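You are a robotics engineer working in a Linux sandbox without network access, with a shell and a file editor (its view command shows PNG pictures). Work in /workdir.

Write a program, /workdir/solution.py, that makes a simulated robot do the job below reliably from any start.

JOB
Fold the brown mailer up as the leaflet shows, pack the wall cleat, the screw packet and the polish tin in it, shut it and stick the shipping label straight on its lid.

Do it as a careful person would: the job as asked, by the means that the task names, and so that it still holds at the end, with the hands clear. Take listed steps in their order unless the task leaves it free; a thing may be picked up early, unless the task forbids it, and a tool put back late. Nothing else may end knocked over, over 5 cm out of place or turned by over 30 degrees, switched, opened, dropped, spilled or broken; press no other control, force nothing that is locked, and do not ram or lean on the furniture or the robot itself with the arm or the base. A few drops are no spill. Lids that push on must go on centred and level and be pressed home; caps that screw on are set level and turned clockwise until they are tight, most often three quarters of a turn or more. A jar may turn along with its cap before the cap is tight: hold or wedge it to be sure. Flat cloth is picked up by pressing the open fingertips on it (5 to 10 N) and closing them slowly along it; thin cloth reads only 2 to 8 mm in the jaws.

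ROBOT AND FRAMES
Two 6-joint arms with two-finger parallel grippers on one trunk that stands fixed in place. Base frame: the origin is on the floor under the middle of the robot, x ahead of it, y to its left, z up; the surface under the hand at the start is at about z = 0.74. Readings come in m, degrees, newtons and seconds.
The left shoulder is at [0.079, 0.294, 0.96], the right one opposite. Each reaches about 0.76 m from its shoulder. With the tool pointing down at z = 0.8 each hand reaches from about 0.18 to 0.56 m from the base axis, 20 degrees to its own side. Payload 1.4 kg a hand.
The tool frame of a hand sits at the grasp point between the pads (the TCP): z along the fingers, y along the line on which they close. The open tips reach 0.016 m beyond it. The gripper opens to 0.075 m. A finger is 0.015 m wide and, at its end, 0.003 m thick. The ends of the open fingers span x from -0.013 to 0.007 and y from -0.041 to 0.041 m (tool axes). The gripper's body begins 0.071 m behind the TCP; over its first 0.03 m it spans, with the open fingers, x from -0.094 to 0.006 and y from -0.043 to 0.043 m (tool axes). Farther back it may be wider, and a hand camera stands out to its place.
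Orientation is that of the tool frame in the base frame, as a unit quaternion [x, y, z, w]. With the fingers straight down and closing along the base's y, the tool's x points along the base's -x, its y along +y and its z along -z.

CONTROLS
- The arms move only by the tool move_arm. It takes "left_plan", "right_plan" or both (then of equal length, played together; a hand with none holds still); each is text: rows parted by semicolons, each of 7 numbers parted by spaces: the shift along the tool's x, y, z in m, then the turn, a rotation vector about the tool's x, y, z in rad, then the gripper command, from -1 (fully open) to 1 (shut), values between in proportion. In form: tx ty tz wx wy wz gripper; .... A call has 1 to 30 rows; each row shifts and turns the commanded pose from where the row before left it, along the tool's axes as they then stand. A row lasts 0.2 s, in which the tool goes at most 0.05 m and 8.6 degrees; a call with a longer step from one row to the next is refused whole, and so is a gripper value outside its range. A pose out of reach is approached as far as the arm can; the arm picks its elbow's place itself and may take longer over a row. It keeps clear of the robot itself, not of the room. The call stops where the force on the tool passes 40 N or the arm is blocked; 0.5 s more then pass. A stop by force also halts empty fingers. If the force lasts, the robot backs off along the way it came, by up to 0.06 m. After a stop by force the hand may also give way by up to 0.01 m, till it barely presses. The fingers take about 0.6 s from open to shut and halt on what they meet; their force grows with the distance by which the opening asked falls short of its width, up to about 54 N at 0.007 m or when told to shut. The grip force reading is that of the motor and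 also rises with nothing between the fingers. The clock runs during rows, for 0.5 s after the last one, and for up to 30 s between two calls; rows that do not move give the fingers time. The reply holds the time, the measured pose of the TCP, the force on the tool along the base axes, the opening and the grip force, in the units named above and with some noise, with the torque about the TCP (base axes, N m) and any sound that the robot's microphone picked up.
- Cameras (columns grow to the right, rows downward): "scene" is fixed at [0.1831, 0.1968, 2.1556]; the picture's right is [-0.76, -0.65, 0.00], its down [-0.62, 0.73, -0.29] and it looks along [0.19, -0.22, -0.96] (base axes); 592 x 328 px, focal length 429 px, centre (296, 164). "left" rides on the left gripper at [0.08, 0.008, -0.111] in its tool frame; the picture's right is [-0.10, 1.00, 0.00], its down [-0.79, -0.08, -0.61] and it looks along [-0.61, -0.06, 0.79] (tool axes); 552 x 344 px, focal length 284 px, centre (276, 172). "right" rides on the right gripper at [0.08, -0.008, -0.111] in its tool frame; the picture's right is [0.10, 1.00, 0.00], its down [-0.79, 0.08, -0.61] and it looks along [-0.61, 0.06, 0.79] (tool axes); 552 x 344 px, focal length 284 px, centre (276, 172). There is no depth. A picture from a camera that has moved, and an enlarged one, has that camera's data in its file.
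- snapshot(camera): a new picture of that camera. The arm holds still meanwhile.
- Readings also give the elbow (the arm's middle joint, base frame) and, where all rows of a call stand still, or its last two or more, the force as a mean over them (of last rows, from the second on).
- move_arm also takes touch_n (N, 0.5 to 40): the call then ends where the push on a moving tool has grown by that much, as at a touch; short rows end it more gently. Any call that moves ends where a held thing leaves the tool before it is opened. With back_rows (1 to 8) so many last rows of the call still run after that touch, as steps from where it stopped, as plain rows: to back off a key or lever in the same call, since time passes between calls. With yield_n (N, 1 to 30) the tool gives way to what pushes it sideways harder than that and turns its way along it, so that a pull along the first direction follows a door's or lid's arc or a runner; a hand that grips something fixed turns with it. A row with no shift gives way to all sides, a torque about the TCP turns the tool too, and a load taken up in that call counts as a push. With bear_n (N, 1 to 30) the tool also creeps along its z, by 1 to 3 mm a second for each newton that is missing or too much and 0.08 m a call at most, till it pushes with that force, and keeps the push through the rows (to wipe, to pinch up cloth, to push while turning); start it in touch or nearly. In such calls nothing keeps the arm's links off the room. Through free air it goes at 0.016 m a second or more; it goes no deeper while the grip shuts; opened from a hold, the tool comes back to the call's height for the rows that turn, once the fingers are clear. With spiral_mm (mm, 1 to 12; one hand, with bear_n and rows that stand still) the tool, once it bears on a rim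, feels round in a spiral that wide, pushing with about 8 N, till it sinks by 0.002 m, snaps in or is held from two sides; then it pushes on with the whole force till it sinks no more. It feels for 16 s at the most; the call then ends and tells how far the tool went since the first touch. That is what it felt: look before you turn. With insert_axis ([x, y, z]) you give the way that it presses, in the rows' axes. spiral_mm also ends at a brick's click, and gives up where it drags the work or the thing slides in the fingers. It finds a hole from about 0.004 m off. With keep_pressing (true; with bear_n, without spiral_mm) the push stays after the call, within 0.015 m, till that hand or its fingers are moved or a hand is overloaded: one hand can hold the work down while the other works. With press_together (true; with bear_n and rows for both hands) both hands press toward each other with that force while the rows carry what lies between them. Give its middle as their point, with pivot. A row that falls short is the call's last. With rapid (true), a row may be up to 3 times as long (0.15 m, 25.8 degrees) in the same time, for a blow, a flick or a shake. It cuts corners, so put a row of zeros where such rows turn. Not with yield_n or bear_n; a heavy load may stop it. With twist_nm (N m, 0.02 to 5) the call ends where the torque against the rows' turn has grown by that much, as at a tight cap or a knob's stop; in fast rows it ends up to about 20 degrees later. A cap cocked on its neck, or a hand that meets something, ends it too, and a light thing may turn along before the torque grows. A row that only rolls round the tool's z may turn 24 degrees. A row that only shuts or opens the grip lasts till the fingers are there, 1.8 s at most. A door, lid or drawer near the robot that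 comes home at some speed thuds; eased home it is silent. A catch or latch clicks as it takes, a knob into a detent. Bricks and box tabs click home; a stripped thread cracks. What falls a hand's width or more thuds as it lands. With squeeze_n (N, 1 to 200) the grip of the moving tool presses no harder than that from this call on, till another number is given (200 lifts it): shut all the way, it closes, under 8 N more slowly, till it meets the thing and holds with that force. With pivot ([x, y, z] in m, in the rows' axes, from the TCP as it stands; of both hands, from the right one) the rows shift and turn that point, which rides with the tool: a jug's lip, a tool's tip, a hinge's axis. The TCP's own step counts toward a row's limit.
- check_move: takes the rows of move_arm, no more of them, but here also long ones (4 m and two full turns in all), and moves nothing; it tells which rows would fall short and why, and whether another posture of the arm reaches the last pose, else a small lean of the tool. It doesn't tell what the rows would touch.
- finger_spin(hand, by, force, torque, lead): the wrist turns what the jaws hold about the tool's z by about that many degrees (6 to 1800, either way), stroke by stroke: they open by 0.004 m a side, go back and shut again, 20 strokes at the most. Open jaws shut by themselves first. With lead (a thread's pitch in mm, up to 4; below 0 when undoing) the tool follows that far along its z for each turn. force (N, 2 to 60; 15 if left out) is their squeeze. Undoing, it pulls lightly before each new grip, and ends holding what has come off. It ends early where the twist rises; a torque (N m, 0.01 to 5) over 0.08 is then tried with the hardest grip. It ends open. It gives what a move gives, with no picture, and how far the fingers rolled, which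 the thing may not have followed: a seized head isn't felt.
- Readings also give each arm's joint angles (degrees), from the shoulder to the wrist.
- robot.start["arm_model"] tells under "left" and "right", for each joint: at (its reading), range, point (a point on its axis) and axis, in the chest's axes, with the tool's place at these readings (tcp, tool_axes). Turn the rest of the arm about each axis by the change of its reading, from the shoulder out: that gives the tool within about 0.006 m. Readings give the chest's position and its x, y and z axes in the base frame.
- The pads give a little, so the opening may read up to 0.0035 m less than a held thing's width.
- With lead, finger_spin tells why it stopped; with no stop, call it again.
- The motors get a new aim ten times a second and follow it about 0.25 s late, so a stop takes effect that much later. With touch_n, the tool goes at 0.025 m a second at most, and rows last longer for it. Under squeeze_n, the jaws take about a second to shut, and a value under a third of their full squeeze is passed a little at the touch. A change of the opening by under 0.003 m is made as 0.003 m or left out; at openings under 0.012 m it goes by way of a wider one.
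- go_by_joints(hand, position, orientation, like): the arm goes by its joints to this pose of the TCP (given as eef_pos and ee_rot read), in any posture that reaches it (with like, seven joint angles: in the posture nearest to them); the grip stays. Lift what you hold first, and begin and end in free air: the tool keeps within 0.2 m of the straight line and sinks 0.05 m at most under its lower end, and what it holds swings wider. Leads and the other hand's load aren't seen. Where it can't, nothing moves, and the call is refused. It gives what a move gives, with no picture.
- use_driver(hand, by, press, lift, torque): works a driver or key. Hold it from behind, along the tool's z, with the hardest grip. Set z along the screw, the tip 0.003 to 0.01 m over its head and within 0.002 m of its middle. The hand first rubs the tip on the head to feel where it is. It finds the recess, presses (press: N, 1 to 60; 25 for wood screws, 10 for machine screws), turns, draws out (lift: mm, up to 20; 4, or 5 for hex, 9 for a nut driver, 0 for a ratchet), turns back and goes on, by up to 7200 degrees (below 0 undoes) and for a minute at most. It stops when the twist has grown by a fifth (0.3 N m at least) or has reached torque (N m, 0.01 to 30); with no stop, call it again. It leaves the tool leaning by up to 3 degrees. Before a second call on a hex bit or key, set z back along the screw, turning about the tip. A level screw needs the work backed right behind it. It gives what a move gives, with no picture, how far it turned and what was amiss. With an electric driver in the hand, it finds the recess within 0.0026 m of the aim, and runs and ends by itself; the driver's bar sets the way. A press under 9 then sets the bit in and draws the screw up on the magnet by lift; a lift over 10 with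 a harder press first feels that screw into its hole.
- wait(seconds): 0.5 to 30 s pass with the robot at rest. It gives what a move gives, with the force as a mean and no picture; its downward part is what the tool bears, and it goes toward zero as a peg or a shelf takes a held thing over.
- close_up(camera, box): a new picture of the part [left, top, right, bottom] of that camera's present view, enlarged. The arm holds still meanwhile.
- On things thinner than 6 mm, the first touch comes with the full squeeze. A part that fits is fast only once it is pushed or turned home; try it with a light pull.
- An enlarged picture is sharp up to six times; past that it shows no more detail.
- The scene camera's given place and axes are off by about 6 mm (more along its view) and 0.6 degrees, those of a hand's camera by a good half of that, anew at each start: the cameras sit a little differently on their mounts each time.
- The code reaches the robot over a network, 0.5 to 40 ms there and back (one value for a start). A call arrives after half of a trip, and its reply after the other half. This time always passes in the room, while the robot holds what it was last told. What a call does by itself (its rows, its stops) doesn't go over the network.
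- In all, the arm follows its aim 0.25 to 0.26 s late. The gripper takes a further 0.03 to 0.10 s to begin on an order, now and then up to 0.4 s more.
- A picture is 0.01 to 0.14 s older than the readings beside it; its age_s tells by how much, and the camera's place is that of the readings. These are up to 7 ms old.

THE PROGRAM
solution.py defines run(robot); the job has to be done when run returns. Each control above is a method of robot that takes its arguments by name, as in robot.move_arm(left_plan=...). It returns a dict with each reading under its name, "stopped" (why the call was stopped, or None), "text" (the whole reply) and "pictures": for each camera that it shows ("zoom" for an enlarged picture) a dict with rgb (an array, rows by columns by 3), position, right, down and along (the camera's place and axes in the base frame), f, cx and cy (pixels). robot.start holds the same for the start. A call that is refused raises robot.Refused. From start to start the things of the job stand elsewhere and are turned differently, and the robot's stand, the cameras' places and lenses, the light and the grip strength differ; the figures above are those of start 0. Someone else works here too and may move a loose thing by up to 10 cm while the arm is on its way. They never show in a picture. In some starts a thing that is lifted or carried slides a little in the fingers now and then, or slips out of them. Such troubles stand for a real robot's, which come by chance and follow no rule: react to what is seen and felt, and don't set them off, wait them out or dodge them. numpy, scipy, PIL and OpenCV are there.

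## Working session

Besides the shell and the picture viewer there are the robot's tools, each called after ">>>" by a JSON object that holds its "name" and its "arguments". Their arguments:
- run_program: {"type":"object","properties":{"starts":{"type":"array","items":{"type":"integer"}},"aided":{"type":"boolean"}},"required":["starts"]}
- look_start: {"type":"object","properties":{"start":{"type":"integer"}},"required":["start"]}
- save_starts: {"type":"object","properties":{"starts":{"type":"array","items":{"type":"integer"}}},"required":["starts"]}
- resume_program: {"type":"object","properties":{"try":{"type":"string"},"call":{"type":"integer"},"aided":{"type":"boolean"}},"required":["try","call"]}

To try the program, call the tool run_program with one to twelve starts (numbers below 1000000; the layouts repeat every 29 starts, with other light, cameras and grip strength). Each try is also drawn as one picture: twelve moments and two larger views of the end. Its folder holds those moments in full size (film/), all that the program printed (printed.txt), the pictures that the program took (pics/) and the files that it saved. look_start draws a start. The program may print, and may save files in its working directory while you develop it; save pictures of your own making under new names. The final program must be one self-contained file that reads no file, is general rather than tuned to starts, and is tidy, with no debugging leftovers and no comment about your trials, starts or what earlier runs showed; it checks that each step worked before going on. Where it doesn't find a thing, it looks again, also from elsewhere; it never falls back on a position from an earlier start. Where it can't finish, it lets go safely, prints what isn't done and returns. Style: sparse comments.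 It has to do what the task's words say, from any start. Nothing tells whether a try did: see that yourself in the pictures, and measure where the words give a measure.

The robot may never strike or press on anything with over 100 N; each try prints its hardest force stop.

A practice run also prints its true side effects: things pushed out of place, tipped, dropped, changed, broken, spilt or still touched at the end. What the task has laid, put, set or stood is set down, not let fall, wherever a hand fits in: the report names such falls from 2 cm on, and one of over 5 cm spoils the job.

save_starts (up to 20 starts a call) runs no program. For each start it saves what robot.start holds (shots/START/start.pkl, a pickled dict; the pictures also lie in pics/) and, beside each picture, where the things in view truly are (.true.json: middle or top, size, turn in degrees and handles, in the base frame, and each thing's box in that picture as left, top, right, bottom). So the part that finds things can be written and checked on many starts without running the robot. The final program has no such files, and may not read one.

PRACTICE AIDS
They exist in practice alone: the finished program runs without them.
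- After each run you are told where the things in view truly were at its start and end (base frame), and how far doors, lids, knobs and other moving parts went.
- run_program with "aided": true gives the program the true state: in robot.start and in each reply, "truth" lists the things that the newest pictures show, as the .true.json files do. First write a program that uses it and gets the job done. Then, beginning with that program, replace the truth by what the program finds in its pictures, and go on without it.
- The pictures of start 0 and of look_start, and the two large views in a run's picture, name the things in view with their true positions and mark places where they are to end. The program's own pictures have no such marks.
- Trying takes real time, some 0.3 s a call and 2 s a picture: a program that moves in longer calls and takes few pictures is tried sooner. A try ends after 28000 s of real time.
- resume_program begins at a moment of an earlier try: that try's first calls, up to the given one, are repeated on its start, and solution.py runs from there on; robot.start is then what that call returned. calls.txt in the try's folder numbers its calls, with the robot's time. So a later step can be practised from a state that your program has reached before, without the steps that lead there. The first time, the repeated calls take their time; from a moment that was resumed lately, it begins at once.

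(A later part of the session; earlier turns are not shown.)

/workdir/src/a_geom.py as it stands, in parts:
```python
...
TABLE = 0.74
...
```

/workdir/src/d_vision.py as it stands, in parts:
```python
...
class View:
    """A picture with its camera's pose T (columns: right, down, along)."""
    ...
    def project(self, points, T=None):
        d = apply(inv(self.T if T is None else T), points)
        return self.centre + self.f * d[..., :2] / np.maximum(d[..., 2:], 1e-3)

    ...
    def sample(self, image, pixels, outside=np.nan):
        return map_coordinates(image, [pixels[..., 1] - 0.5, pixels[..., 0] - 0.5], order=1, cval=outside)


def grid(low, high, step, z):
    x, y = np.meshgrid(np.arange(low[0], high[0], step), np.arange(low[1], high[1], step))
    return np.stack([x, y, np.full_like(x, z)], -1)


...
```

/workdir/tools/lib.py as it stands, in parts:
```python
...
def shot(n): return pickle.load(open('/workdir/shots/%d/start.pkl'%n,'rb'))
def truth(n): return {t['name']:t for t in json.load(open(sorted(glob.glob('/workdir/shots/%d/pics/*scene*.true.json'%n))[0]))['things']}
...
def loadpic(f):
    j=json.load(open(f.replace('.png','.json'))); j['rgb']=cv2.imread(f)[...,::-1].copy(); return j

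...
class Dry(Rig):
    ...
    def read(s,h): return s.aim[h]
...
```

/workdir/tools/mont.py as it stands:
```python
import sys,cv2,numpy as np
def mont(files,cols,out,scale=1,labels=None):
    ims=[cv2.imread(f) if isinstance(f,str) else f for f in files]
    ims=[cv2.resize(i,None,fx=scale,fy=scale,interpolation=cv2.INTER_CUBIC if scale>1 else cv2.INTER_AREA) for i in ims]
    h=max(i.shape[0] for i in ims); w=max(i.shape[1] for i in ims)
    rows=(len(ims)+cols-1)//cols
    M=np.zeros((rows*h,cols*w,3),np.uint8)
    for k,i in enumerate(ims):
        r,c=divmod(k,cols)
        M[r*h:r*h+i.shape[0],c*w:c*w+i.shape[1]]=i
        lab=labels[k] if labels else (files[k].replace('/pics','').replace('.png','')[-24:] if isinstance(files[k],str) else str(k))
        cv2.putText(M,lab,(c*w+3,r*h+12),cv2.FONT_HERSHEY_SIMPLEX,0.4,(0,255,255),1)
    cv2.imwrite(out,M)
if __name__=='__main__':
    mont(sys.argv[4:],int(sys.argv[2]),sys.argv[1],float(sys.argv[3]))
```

>>> {"name": "resume_program", "arguments": {"try": "066_start16", "call": 399, "aided": true}}

```text
start 16: the program ran to its end; ended at 697 s after 43 calls; force stops 0; side effects: none; picture: runs/067_start16/film.png
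truly, at the start (base frame, m): brown mailer middle [0.359, -0.008, 0.741], turned -86.0 degrees; wall cleat middle [0.361, 0.336, 0.748], turned 73.0 degrees; brown mailer inside top [0.363, -0.008, 0.743], turned -86.0 degrees; screw packet middle [0.631, 0.23, 0.748], turned -30.0 degrees; polish tin middle [0.496, 0.379, 0.748], turned -11.0 degrees; shipping label middle [0.49, -0.328, 0.815], turned -81.0 degrees; brown mailer left inner wall middle [0.345, 0.204, 0.741], turned to 0.0 degrees (shut 90.0, open 0.0); brown mailer left wall top middle [0.347, 0.167, 0.741], turned to 0.0 degrees (shut 90.0, open 0.0); brown mailer left outer wall middle [0.35, 0.129, 0.741], turned to 0.0 degrees (shut 90.0, open 0.0); brown mailer left front ear middle [0.252, 0.114, 0.741], turned to -0.0 degrees (shut 90.0, open 0.0); brown mailer left back ear middle [0.449, 0.128, 0.741], turned to 0.0 degrees (shut 90.0, open 0.0); brown mailer right inner wall middle [0.373, -0.221, 0.741], turned to 0.0 degrees (shut 90.0, open 0.0); label feeder middle [0.522, -0.323, 0.777], turned -81.0 degrees; brown mailer left lid wing middle [0.55, 0.123, 0.741], turned to 0.0 degrees (shut 90.0, open 0.0); brown mailer front wall middle [0.26, -0.015, 0.741], turned to 0.0 degrees (shut 90.0, open 0.0); brown mailer right wall top middle [0.371, -0.184, 0.741], turned to 0.0 degrees (shut 90.0, open 0.0)
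truly, at the end (base frame, m): brown mailer middle [0.358, -0.008, 0.741], turned -88.0 degrees; shipping label middle [0.361, -0.028, 0.811], turned -87.0 degrees; brown mailer left wall top middle [0.354, 0.092, 0.811], turned to 78.7 degrees (shut 90.0, open 0.0); brown mailer right wall top middle [0.361, -0.108, 0.811], turned to 81.7 degrees (shut 90.0, open 0.0); brown mailer left outer wall middle [0.354, 0.095, 0.776], turned to 89.7 degrees (shut 90.0, open 0.0); brown mailer left inner wall middle [0.354, 0.088, 0.778], turned to 100.6 degrees (shut 90.0, open 0.0); brown mailer left lid wing middle [0.355, 0.083, 0.782], turned to 92.4 degrees (shut 90.0, open 0.0); brown mailer right outer wall middle [0.361, -0.111, 0.776], turned to 89.7 degrees (shut 90.0, open 0.0); brown mailer right inner wall middle [0.361, -0.104, 0.777], turned to 97.6 degrees (shut 90.0, open 0.0); brown mailer right lid wing middle [0.361, -0.099, 0.782], turned to 92.7 degrees (shut 90.0, open 0.0); label feeder middle [0.522, -0.323, 0.777], turned -81.0 degrees; brown mailer lid middle [0.358, -0.008, 0.808], turned to 90.8 degrees (shut 90.0, open 0.0); brown mailer front wall middle [0.292, -0.01, 0.776], turned to 89.2 degrees (shut 90.0, open 0.0); brown mailer tuck flap middle [0.295, -0.01, 0.775], turned to 88.9 degrees (shut 90.0, open 0.0); brown mailer back wall middle [0.422, -0.006, 0.776], turned to 91.1 degrees (shut 90.0, open 0.0); fence lock lever middle [0.64, 0.56, 0.935], turned to -0.0 degrees (shut 0.0, open 75.0)
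truly, parts that move: brown mailer left inner wall turns from 90 (shut) to 0 (open) degrees: 0 at the start, 0 to 100.6 on the way, 100.6 at the end; brown mailer left wall top turns from 90 (shut) to 0 (open) degrees: 0 at the start, 0 to 78.7 on the way, 78.7 at the end; brown mailer left outer wall turns from 90 (shut) to 0 (open) degrees: 0 at the start, 0 to 89.7 on the way, 89.7 at the end; brown mailer left front ear turns from 90 (shut) to 0 (open) degrees: -0 at the start, -0 to 89.6 on the way, 89.6 at the end; brown mailer left back ear turns from 90 (shut) to 0 (open) degrees: 0 at the start, 0 to 0 on the way, 0 at the end; brown mailer right inner wall turns from 90 (shut) to 0 (open) degrees: 0 at the start, 0 to 97.6 on the way, 97.6 at the end; brown mailer left lid wing turns from 90 (shut) to 0 (open) degrees: 0 at the start, 0 to 92.5 on the way, 92.4 at the end; brown mailer front wall turns from 90 (shut) to 0 (open) degrees: 0 at the start, 0 to 89.3 on the way, 89.2 at the end
  refit [358.2  -0.9] -86.7 239 {} ([0.359, -0.008, 0.741], -88.0)
0.2 [-1.4 -4.5 -0.4] [-0.6 -1.8 75.9]      405 hover [0.378, -0.026, 0.856] -87.0 53 [0.816, 0.897] [0.359, -0.008, 0.741] -88.0
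0.9 [[-46.8  48.9   8.8]
 [ 45.2  49.4  10.2]] 0.2704516312176829
0.2 [-0.5  0.4  2.6] [-0.3 -1.4 64.1]      409 51 [0.382, -0.025, 0.848] -87.0 46 [0.812, 0.885] [0.359, -0.008, 0.741] -88.0
0.2 [ 0.  -1.9  1.6] [ -0.7 -10.5  55. ]      411 42 [0.377, -0.026, 0.844] -87.0 38 [0.812, 0.876] [0.359, -0.008, 0.741] -88.0
0.2 [ 0.1 -0.1  3. ] [ -0.3 -18.1  43. ]      413 32 [0.373, -0.026, 0.838] -87.0 30 [0.812, 0.864] [0.359, -0.008, 0.741] -88.0
0.2 [ 0.5 -0.6  3.2] [  0.1 -24.6  31.3]      415 22 [0.369, -0.027, 0.832] -87.0 21 [0.811, 0.852] [0.359, -0.008, 0.741] -88.0
0.2 [ 0.3 -0.6  2.7] [  0.6 -26.4  15.2]      417 10 [0.368, -0.028, 0.823] -87.0 2 [0.809, 0.837] [0.358, -0.008, 0.741] -88.0
CK lab2 419 t 678.1
left [-1.5 21.8  8.3] [ 3.8  3.6 23. ]
0.2 [0.5 0.2 1.3] [ -0.1 -26.7  14.2]      422 pressed [0.367, -0.028, 0.822] -87.0 2 [0.809, 0.836] [0.358, -0.008, 0.741] -88.0
8.3 [ 0.1 -0.4  1.4] [  0.1 -27.2  14. ]      426 open [0.365, -0.028, 0.82] -87.0 2 [0.809, 0.83] [0.358, -0.008, 0.741] -88.0
8.3 [ 1.9  3.1 -1.8] [ -2.6 -40.4  10.6]      429 out [0.362, -0.028, 0.814] -87.0 2 [0.809, 0.819] [0.358, -0.008, 0.741] -88.0
8.3 [ 2.1  2.4 -2.7] [ -1.7 -53.6   8.3]      432 out [0.361, -0.028, 0.811] -87.0 2 [0.809, 0.812] [0.358, -0.008, 0.741] -88.0
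8.3 [ 0.9  2.6 -2.5] [ -2.4 -68.   10.2]      435 out [0.361, -0.028, 0.811] -87.0 2 [0.809, 0.812] [0.358, -0.008, 0.741] -88.0
8.3 [ 0.4 -0.3 -2.8] [ -1.7 -79.4  37.7]      438 out [0.361, -0.028, 0.811] -87.0 2 [0.809, 0.812] [0.358, -0.008, 0.741] -88.0
8.3 [-2.2  1.3 -2.5] [ 297.7 -101.3  150. ]      441 free [0.361, -0.028, 0.811] -87.0 2 [0.809, 0.812] [0.358, -0.008, 0.741] -88.0
CK lab3 442 t 696.6
```

```bash
cd /workdir/runs/067_start16; ls pics/*.png | xargs -n1 basename | tr '\n' ' '; python3 /workdir/tools/mont.py /workdir/v/a.png 3 0.75 $(ls pics/*zoom.png | tail -4) $(ls pics/*right.png | sed -n '2p;3p;4p;5p;7p')
```

```text
465_zoom.png 466_zoom.png 471_scene.png 472_zoom.png 473_right.png 475_scene.png 477_scene.png 479_scene.png 481_scene.png 483_scene.png 484_zoom.png 485_right.png 488_scene.png 489_zoom.png 490_right.png 492_scene.png 493_right.png 495_scene.png 496_right.png 498_scene.png 499_right.png 501_scene.png 502_right.png 504_scene.png 505_right.png 507_scene.png 508_zoom.png 
```

View /workdir/v/a.png

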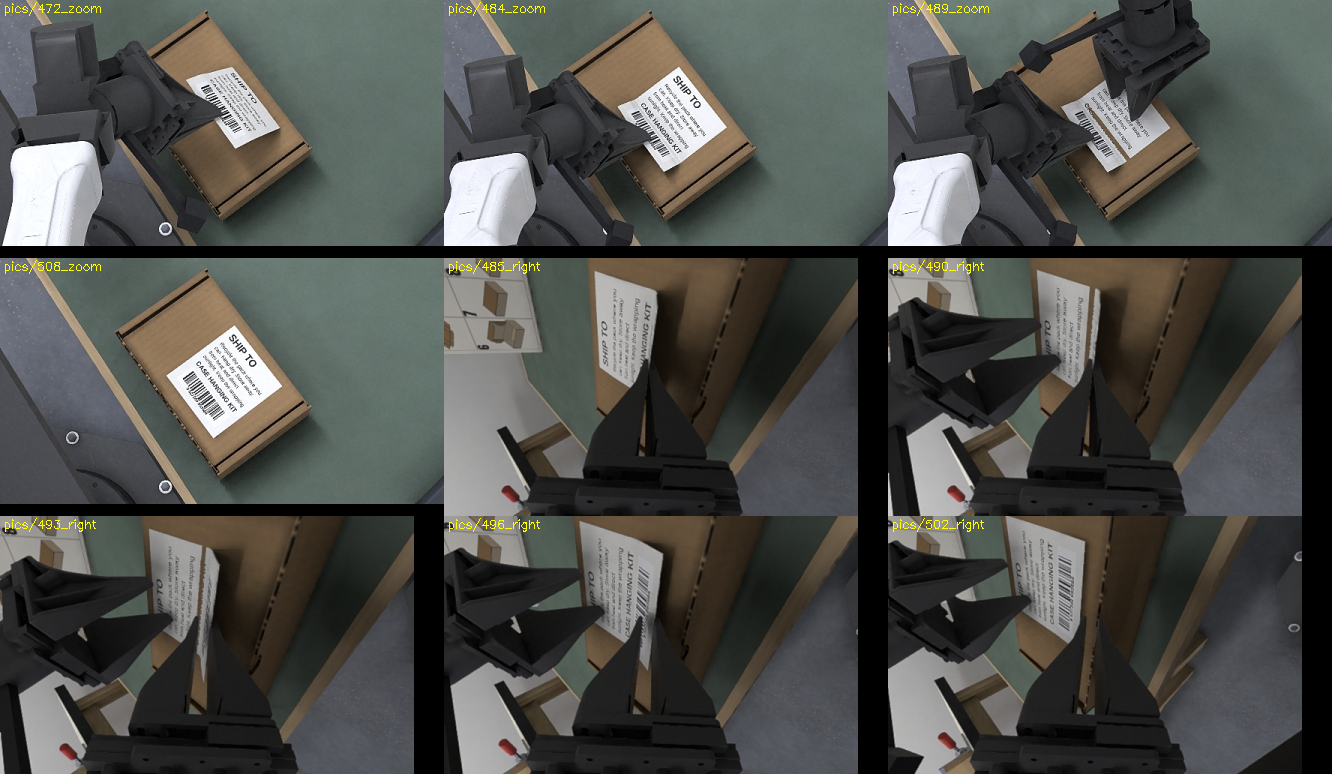

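```bash
cd /workdir; cat > /tmp/t.py <<'E'
exec(open('/workdir/tools/lib.py').read())
ims=[]
for n in range(29):
    t=truth(n); s=shot(n); v=View(s['pictures']['scene'],'scene')
    f=lambda k:('%5.2f %5.2f %4d'%(*t[k]['centre'][:2],t[k]['yaw'])) if k in t else ' '*16
    print('%2d'%n,'|'.join(f(k) for k in ('brown mailer','shipping label','wall cleat','screw packet','polish tin')))
    px=v.project(grid((0.05,-0.85),(1.05,0.65),0.005,TABLE))
    im=np.stack([v.sample(v.rgb[...,c].astype(float),px,0) for c in (2,1,0)],-1).astype(np.uint8)
    im=np.ascontiguousarray(im.transpose(1,0,2)[::-1,::-1]); ims.append(im)
mont(ims[:16],4,'v/a.png',1.0,[str(i) for i in range(16)])
mont(ims[16:],4,'v/b.png',1.0,[str(i) for i in range(16,29)])
E
python3 /tmp/t.py
```

```text
 0  0.42 -0.07  -73| 0.53 -0.40  -81| 0.40  0.23  -96| 0.59  0.20 -143| 0.39  0.31 -163
 1  0.40  0.04 -125| 0.48 -0.40  -53| 0.41  0.36    1| 0.50  0.40 -149| 0.59  0.31   84
 2  0.41 -0.06 -107| 0.49 -0.42  -54| 0.42  0.28   93| 0.62  0.16  -73| 0.55  0.32  -98
 3  0.43 -0.11  -63| 0.43 -0.47 -103| 0.42  0.18 -112| 0.42  0.29  111| 0.55  0.19  167
 4  0.29 -0.04  -84| 0.40 -0.33 -116| 0.23  0.34   93| 0.44  0.23  112| 0.39  0.34  -48
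 5  0.54 -0.09   80| 0.34 -0.35 -122| 0.32  0.25 -172| 0.58  0.28   -8| 0.48  0.39  123
 6  0.44 -0.04 -123| 0.56 -0.46 -115| 0.39  0.26  148| 0.69  0.08   -4| 0.57  0.24  -33
 7  0.38 -0.01 -108| 0.45 -0.38 -107| 0.61  0.21  127| 0.47  0.35   19| 0.33  0.37   16
 8  0.54  0.03  131| 0.54 -0.39  -74| 0.39  0.33  152| 0.66  0.22  -34| 0.51  0.34  169
 9  0.38 -0.01  -97| 0.33 -0.40  -73| 0.36  0.33 -104| 0.61  0.36   31| 0.49  0.35  -54
10  0.39  0.01 -122| 0.42 -0.39  -94| 0.35  0.30   88| 0.64  0.17 -167| 0.58  0.32  -95
11  0.49 -0.07   62| 0.43 -0.39  -64| 0.38  0.35   88| 0.52  0.24 -106| 0.41  0.25  123
12  0.36 -0.05  -82| 0.35 -0.38  -80| 0.34  0.25  101| 0.51  0.22 -135| 0.54  0.36   14
13  0.37 -0.09 -102| 0.50 -0.42  -74| 0.34  0.27  -50| 0.61  0.13  154| 0.51  0.26 -177
14  0.34  0.05 -116| 0.25 -0.39 -108| 0.23  0.31 -141| 0.51  0.37  -59| 0.51  0.19 -177
15  0.44 -0.01  156| 0.40 -0.41  -88| 0.31  0.27  -11| 0.61  0.21  112| 0.48  0.21  -41
16  0.36 -0.01  -86| 0.49 -0.33  -81| 0.36  0.34   73| 0.63  0.23  -30| 0.50  0.38  -11
17  0.44 -0.21  -98| 0.45 -0.59 -101| 0.41  0.13   72| 0.63 -0.01 -118| 0.66  0.18  -47
18  0.33 -0.03 -113| 0.40 -0.39  -70| 0.26  0.27   13| 0.58  0.30 -171| 0.46  0.32   50
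19  0.35  0.01 -119| 0.39 -0.36  -76| 0.27  0.36  -53| 0.59  0.24  155| 0.47  0.35  -30
20  0.32 -0.06  -95| 0.31 -0.45  -61| 0.30  0.30  -31| 0.60  0.19 -148| 0.42  0.27  176
21  0.38 -0.07 -105| 0.38 -0.48  -90| 0.37  0.29  -76| 0.58  0.12  -13| 0.55  0.24  -89
22  0.52 -0.18  -14| 0.34 -0.44  -67| 0.33  0.30 -175| 0.59  0.23 -179| 0.48  0.33 -159
23  0.25  0.02  -80| 0.26 -0.36 -118| 0.33  0.40  107| 0.46  0.28  176| 0.38  0.28   37
24  0.39 -0.07  -69| 0.39 -0.39 -110| 0.30  0.24 -107| 0.58  0.21 -124| 0.44  0.29   49
25  0.32 -0.04  -90| 0.28 -0.39 -102| 0.32  0.28  -87| 0.59  0.17  -44| 0.45  0.27  -99
26  0.36  0.02  -86| 0.33 -0.38  -88| 0.36  0.35 -171| 0.62  0.24   -5| 0.71  0.24   -8
27  0.40  0.02 -111| 0.34 -0.33 -105| 0.58  0.34  -78| 0.66  0.19    4| 0.32  0.38  -65
28  0.38  0.01  -74| 0.48 -0.35  -58| 0.49  0.31  -18| 0.60  0.29   67| 0.36  0.35  170
```

View /workdir/v/a.png

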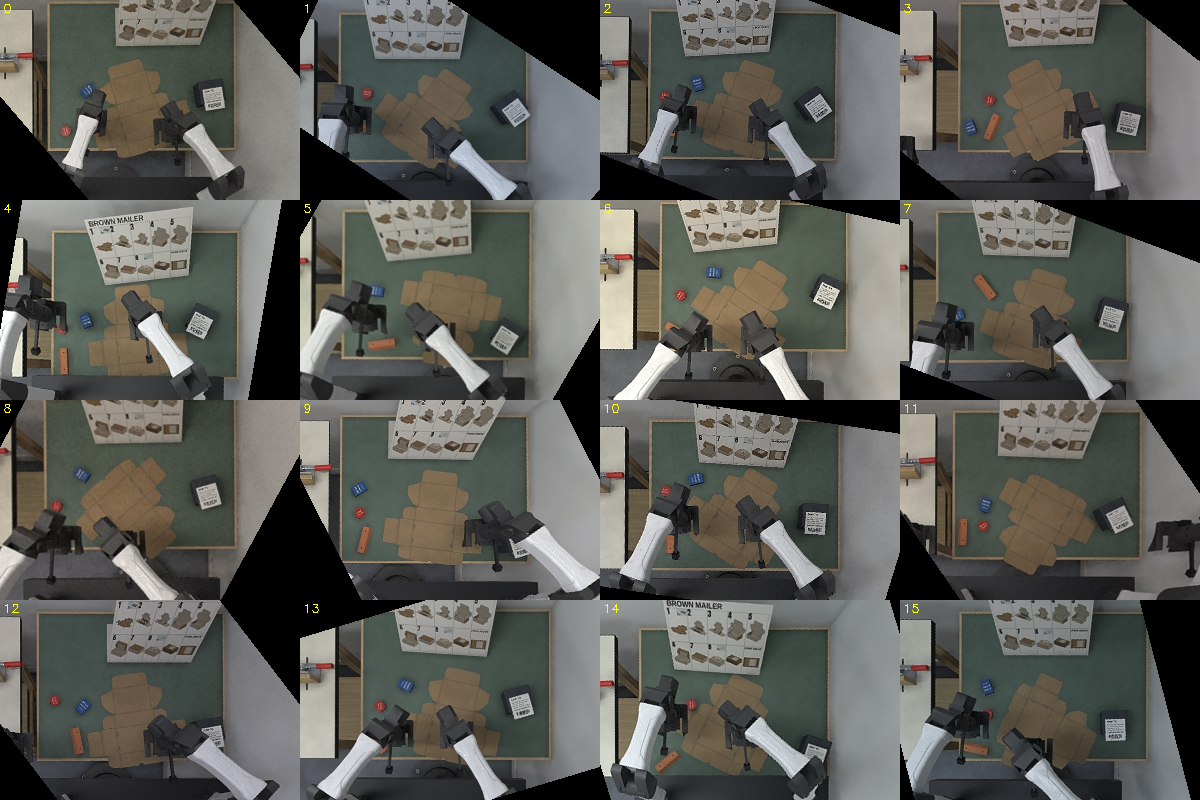

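View /workdir/v/b.png

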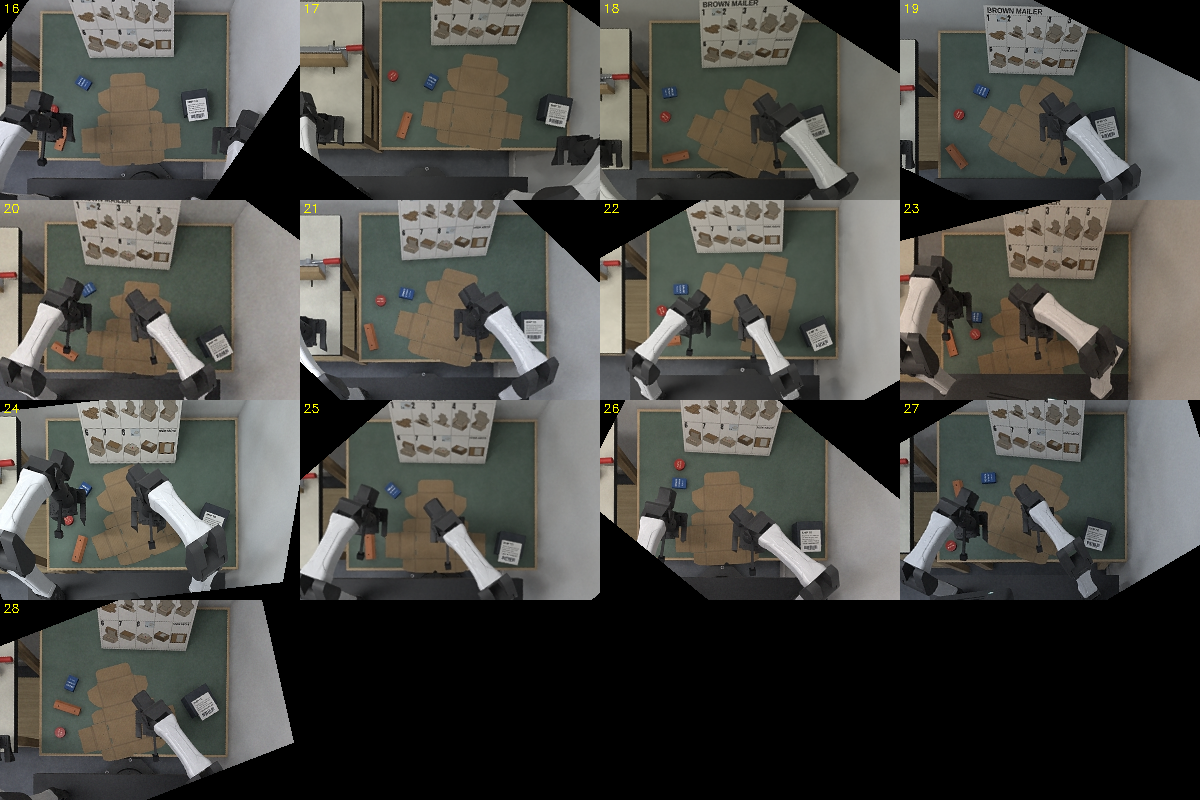

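>>> {"name": "save_starts", "arguments": {"starts": [104,110,120,133,139,150,161,172,183,194,205,216,227,238,249,255,271,282,293,307]}}

```text
shots/104: start.pkl, pics/000_scene.true.json, pics/000_right.true.json, pics/000_left.true.json
shots/110: start.pkl, pics/000_scene.true.json, pics/000_right.true.json, pics/000_left.true.json
shots/120: start.pkl, pics/000_scene.true.json, pics/000_right.true.json, pics/000_left.true.json
shots/133: start.pkl, pics/000_scene.true.json, pics/000_right.true.json, pics/000_left.true.json
shots/139: start.pkl, pics/000_scene.true.json, pics/000_right.true.json, pics/000_left.true.json
shots/150: start.pkl, pics/000_scene.true.json, pics/000_right.true.json, pics/000_left.true.json
shots/161: start.pkl, pics/000_scene.true.json, pics/000_right.true.json, pics/000_left.true.json
shots/172: start.pkl, pics/000_scene.true.json, pics/000_right.true.json, pics/000_left.true.json
shots/183: start.pkl, pics/000_scene.true.json, pics/000_right.true.json, pics/000_left.true.json
shots/194: start.pkl, pics/000_scene.true.json, pics/000_right.true.json, pics/000_left.true.json
shots/205: start.pkl, pics/000_scene.true.json, pics/000_right.true.json, pics/000_left.true.json
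shots/216: start.pkl, pics/000_scene.true.json, pics/000_right.true.json, pics/000_left.true.json
shots/227: start.pkl, pics/000_scene.true.json, pics/000_right.true.json, pics/000_left.true.json
shots/238: start.pkl, pics/000_scene.true.json, pics/000_right.true.json, pics/000_left.true.json
shots/249: start.pkl, pics/000_scene.true.json, pics/000_right.true.json, pics/000_left.true.json
shots/255: start.pkl, pics/000_scene.true.json, pics/000_right.true.json, pics/000_left.true.json
shots/271: start.pkl, pics/000_scene.true.json, pics/000_right.true.json, pics/000_left.true.json
shots/282: start.pkl, pics/000_scene.true.json, pics/000_right.true.json, pics/000_left.true.json
shots/293: start.pkl, pics/000_scene.true.json, pics/000_right.true.json, pics/000_left.true.json
shots/307: start.pkl, pics/000_scene.true.json, pics/000_right.true.json, pics/000_left.true.json
```

```bash
cd /workdir; cat > /tmp/t.py <<'E'
exec(open('/workdir/tools/lib.py').read())
np.set_printoptions(precision=2)
for n in sorted(map(int,os.listdir('shots'))):
    s=shot(n); o='%3d %2d'%(n,n%29)
    for c in ('scene','left','right'):
        v=View(s['pictures'][c],c)
        px=v.project(grid((0.32,-0.42),(0.7,0.22),0.005,TABLE)).reshape(-1,2)
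        px=px[((px>2)&(px<v.size-2)).all(1)]
        if len(px)<500: o+=' |'+' '*16; continue
        rgb=cv2.GaussianBlur(v.rgb.astype(np.float32),(0,0),1.5)[px[:,1].astype(int),px[:,0].astype(int)]
        rgb=rgb[rgb.mean(1)>0.6*np.median(rgb.mean(1))]
        rg=np.log(rgb[:,0]/rgb[:,1]); lo,hi=np.percentile(rg,(4,15)); k=(rg>=lo)&(rg<=hi)
        m=np.median(rgb[k],0); o+=' | %.2f %.2f %3d'%(m[0]/m[1],m[2]/m[1],m[1])
    print(o,end='   ;  ' if n%2==0 else '\n')
E
python3 /tmp/t.py
```

```text
  0  0 | 0.87 0.86  76 | 0.86 0.88 109 | 0.85 0.89  99   ;    1  1 | 0.81 0.97  73 | 0.84 0.94  94 | 0.81 0.97  97
  2  2 | 0.83 0.94  69 | 0.87 0.91 111 | 0.80 0.94 106   ;    3  3 | 0.88 0.92  79 | 0.87 0.91  85 | 0.86 0.91 118
  4  4 | 0.85 0.89  95 | 0.84 0.89 108 | 0.90 0.87  98   ;    5  5 | 0.85 0.87  89 | 0.84 0.91 114 | 0.84 0.91 120
  6  6 | 0.88 0.86  89 | 0.88 0.86 116 | 0.85 0.87 106   ;    7  7 | 0.85 0.90  77 | 0.87 0.86  96 | 0.82 0.88  98
  8  8 | 0.90 0.86  77 | 0.87 0.88 103 | 0.86 0.88 107   ;    9  9 | 0.86 0.91  90 | 0.83 0.92  88 | 0.84 0.94 130
 10 10 | 0.85 0.91  77 | 0.91 0.86  99 | 0.88 0.92 114   ;   11 11 | 0.87 0.89  74 | 0.86 0.90  76 | 0.89 0.90  96
 12 12 | 0.86 0.94  72 | 0.83 0.95  79 | 0.85 0.93 109   ;   13 13 | 0.85 0.92  78 | 0.83 0.88 108 | 0.85 0.92 136
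 14 14 | 0.82 0.91  80 | 0.85 0.89 137 | 0.85 0.91 121   ;   15 15 | 0.81 0.93  72 | 0.82 0.93 118 | 0.82 0.92 111
 16 16 | 0.86 0.94  89 | 0.88 0.89 106 | 0.86 0.91  93   ;   17 17 | 0.86 0.88  84 | 0.83 0.88  86 | 0.85 0.91 106
 18 18 | 0.86 0.84  68 | 0.82 0.87  82 | 0.87 0.86  91   ;   19 19 | 0.82 0.93  70 | 0.86 0.90  83 | 0.83 0.93 103
 20 20 | 0.88 0.88  84 | 0.90 0.87 129 | 0.90 0.85 121   ;   21 21 | 0.84 0.94  90 | 0.81 0.96  87 | 0.87 0.91 147
 22 22 | 0.87 0.88  79 | 0.85 0.89 145 | 0.86 0.89 109   ;   23 23 | 0.94 0.81  73 | 0.87 0.86 128 | 0.88 0.83 105
 24 24 | 0.84 0.91  97 | 0.85 0.89 110 | 0.85 0.90 120   ;   25 25 | 0.85 0.90  80 | 0.84 0.92  94 | 0.83 0.92  94
 26 26 | 0.88 0.89  83 | 0.86 0.90 107 | 0.85 0.90 100   ;   27 27 | 0.82 0.94  71 | 0.85 0.95  96 | 0.86 0.90 104
 28 28 | 0.86 0.91  77 | 0.85 0.90  89 | 0.88 0.90  69   ;  104 17 | 0.85 0.90 101 | 0.86 0.87  87 | 0.89 0.92 136   ;  110 23 | 0.87 0.89  83 | 0.85 0.90 116 | 0.84 0.91 125   ;  120  4 | 0.85 0.88  93 | 0.75 0.96 133 | 0.87 0.89 136   ;  133 17 | 0.90 0.88  90 | 0.87 0.89  89 | 0.89 0.87 121
139 23 | 0.86 0.92  85 | 0.81 0.94 107 | 0.94 0.87 116
150  5 | 0.81 0.95  68 | 0.87 0.92 119 | 0.83 0.96 122   ;  161 16 | 0.78 0.97  76 | 0.87 0.90 117 | 0.85 0.91 106
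172 27 | 0.80 0.97  86 | 0.78 0.96 128 | 0.80 0.96 123   ;  183  9 | 0.83 0.90  92 | 0.87 0.88  96 | 0.83 0.87 116
194 20 | 0.86 0.86  75 | 0.88 0.85  99 | 0.84 0.88 108   ;  205  2 | 0.83 0.94  82 | 0.86 0.90  94 | 0.88 0.92 115
216 13 | 0.92 0.78  43 | 0.87 0.84 119 | 0.88 0.85 107   ;  227 24 | 0.87 0.89  63 | 0.85 0.94 131 | 0.84 0.93 116
238  6 | 0.90 0.90 108 | 0.83 0.93 116 | 0.82 0.93  93   ;  249 17 | 0.85 0.93  91 | 0.92 0.88 109 | 0.83 0.92 109
255 23 | 0.83 0.93  72 | 0.86 0.91 108 | 0.88 0.91 117
271 10 | 0.86 0.87  82 | 0.84 0.89 120 | 0.87 0.94 111
282 21 | 0.86 0.89  89 | 0.81 0.99  85 | 0.87 0.89 109   ;  293  3 | 0.87 0.90  76 | 0.88 0.90 115 | 0.85 0.91 128
307 17 | 0.88 0.86  81 | 0.84 0.84  85 | 0.89 0.84 128
```

```bash
cd /workdir; cat > /tmp/t.py <<'E'
exec(open('/workdir/tools/lib.py').read())
for f in sorted(glob.glob('runs/067_start16/pics/*.png'))[::3]+sorted(glob.glob('runs/008_start16/pics/*.png'))[::2]:
    v=View(loadpic(f),'x')
    px=v.project(grid((0.3,-0.45),(0.75,0.35),0.004,TABLE)).reshape(-1,2)
    px=px[((px>2)&(px<v.size-2)).all(1)]
    rgb=cv2.GaussianBlur(v.rgb.astype(np.float32),(0,0),1.5)[px[:,1].astype(int),px[:,0].astype(int)]
    k=(rgb[:,0]/rgb[:,1]<0.93)&(rgb[:,2]/rgb[:,1]<1)&(rgb[:,1]>40); c=(rgb[:,0]/rgb[:,1]>1.12)&(rgb[:,1]>40)
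    m=np.median(rgb[k],0); q=np.median(rgb[c],0); print(f[-14:],len(px),k.sum(),'%.2f %.2f %3d | %.2f %.2f %3d'%(m[0]/m[1],m[2]/m[1],m[1],q[0]/q[1],q[2]/q[1],q[1]))
mont(['shots/216/pics/000_scene.png','shots/120/pics/000_left.png','shots/139/pics/000_right.png','shots/227/pics/000_scene.png'],2,'v/a.png')
E
python3 /tmp/t.py 2>/dev/null
```

```text
s/465_zoom.png 9037 5865 0.86 0.94 107 | 1.22 0.76 124
s/472_zoom.png 6883 4791 0.86 0.94 111 | 1.21 0.78  97
/477_scene.png 22600 19343 0.86 0.94  92 | 1.20 0.78  75
/483_scene.png 22600 19333 0.86 0.94  92 | 1.21 0.77  90
/488_scene.png 22600 16323 0.86 0.94  89 | 1.21 0.77  74
/492_scene.png 22600 16305 0.86 0.94  90 | 1.21 0.78  73
/496_right.png 11333 2590 0.87 0.90  93 | 1.23 0.74  72
/501_scene.png 22600 16321 0.86 0.94  89 | 1.21 0.77  77
/505_right.png 11208 3279 0.87 0.90  81 | 1.23 0.73  66
s/000_left.png 16689 6670 0.89 0.89 110 | 1.22 0.75 120
/000_scene.png 22600 11728 0.86 0.94  91 | 1.18 0.80 100
s/003_zoom.png 17051 7445 0.86 0.94 104 | 1.18 0.80 123
s/008_left.png 11864 744 0.88 0.89 113 | 1.22 0.76 113
s/013_left.png 16668 3948 0.89 0.89 120 | 1.21 0.76 134
s/017_left.png 12411 5247 0.89 0.89 110 | 1.21 0.76 125
s/022_left.png 17841 5154 0.89 0.89 115 | 1.21 0.76 126
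/028_right.png 10477 882 0.87 0.91  94 | 1.18 0.77 112
/033_right.png 15905 4961 0.86 0.90 112 | 1.18 0.77 131
/038_right.png 10941 6188 0.88 0.91 118 | 1.17 0.77 135
/043_right.png 16714 6454 0.86 0.90  99 | 1.18 0.76 116
```

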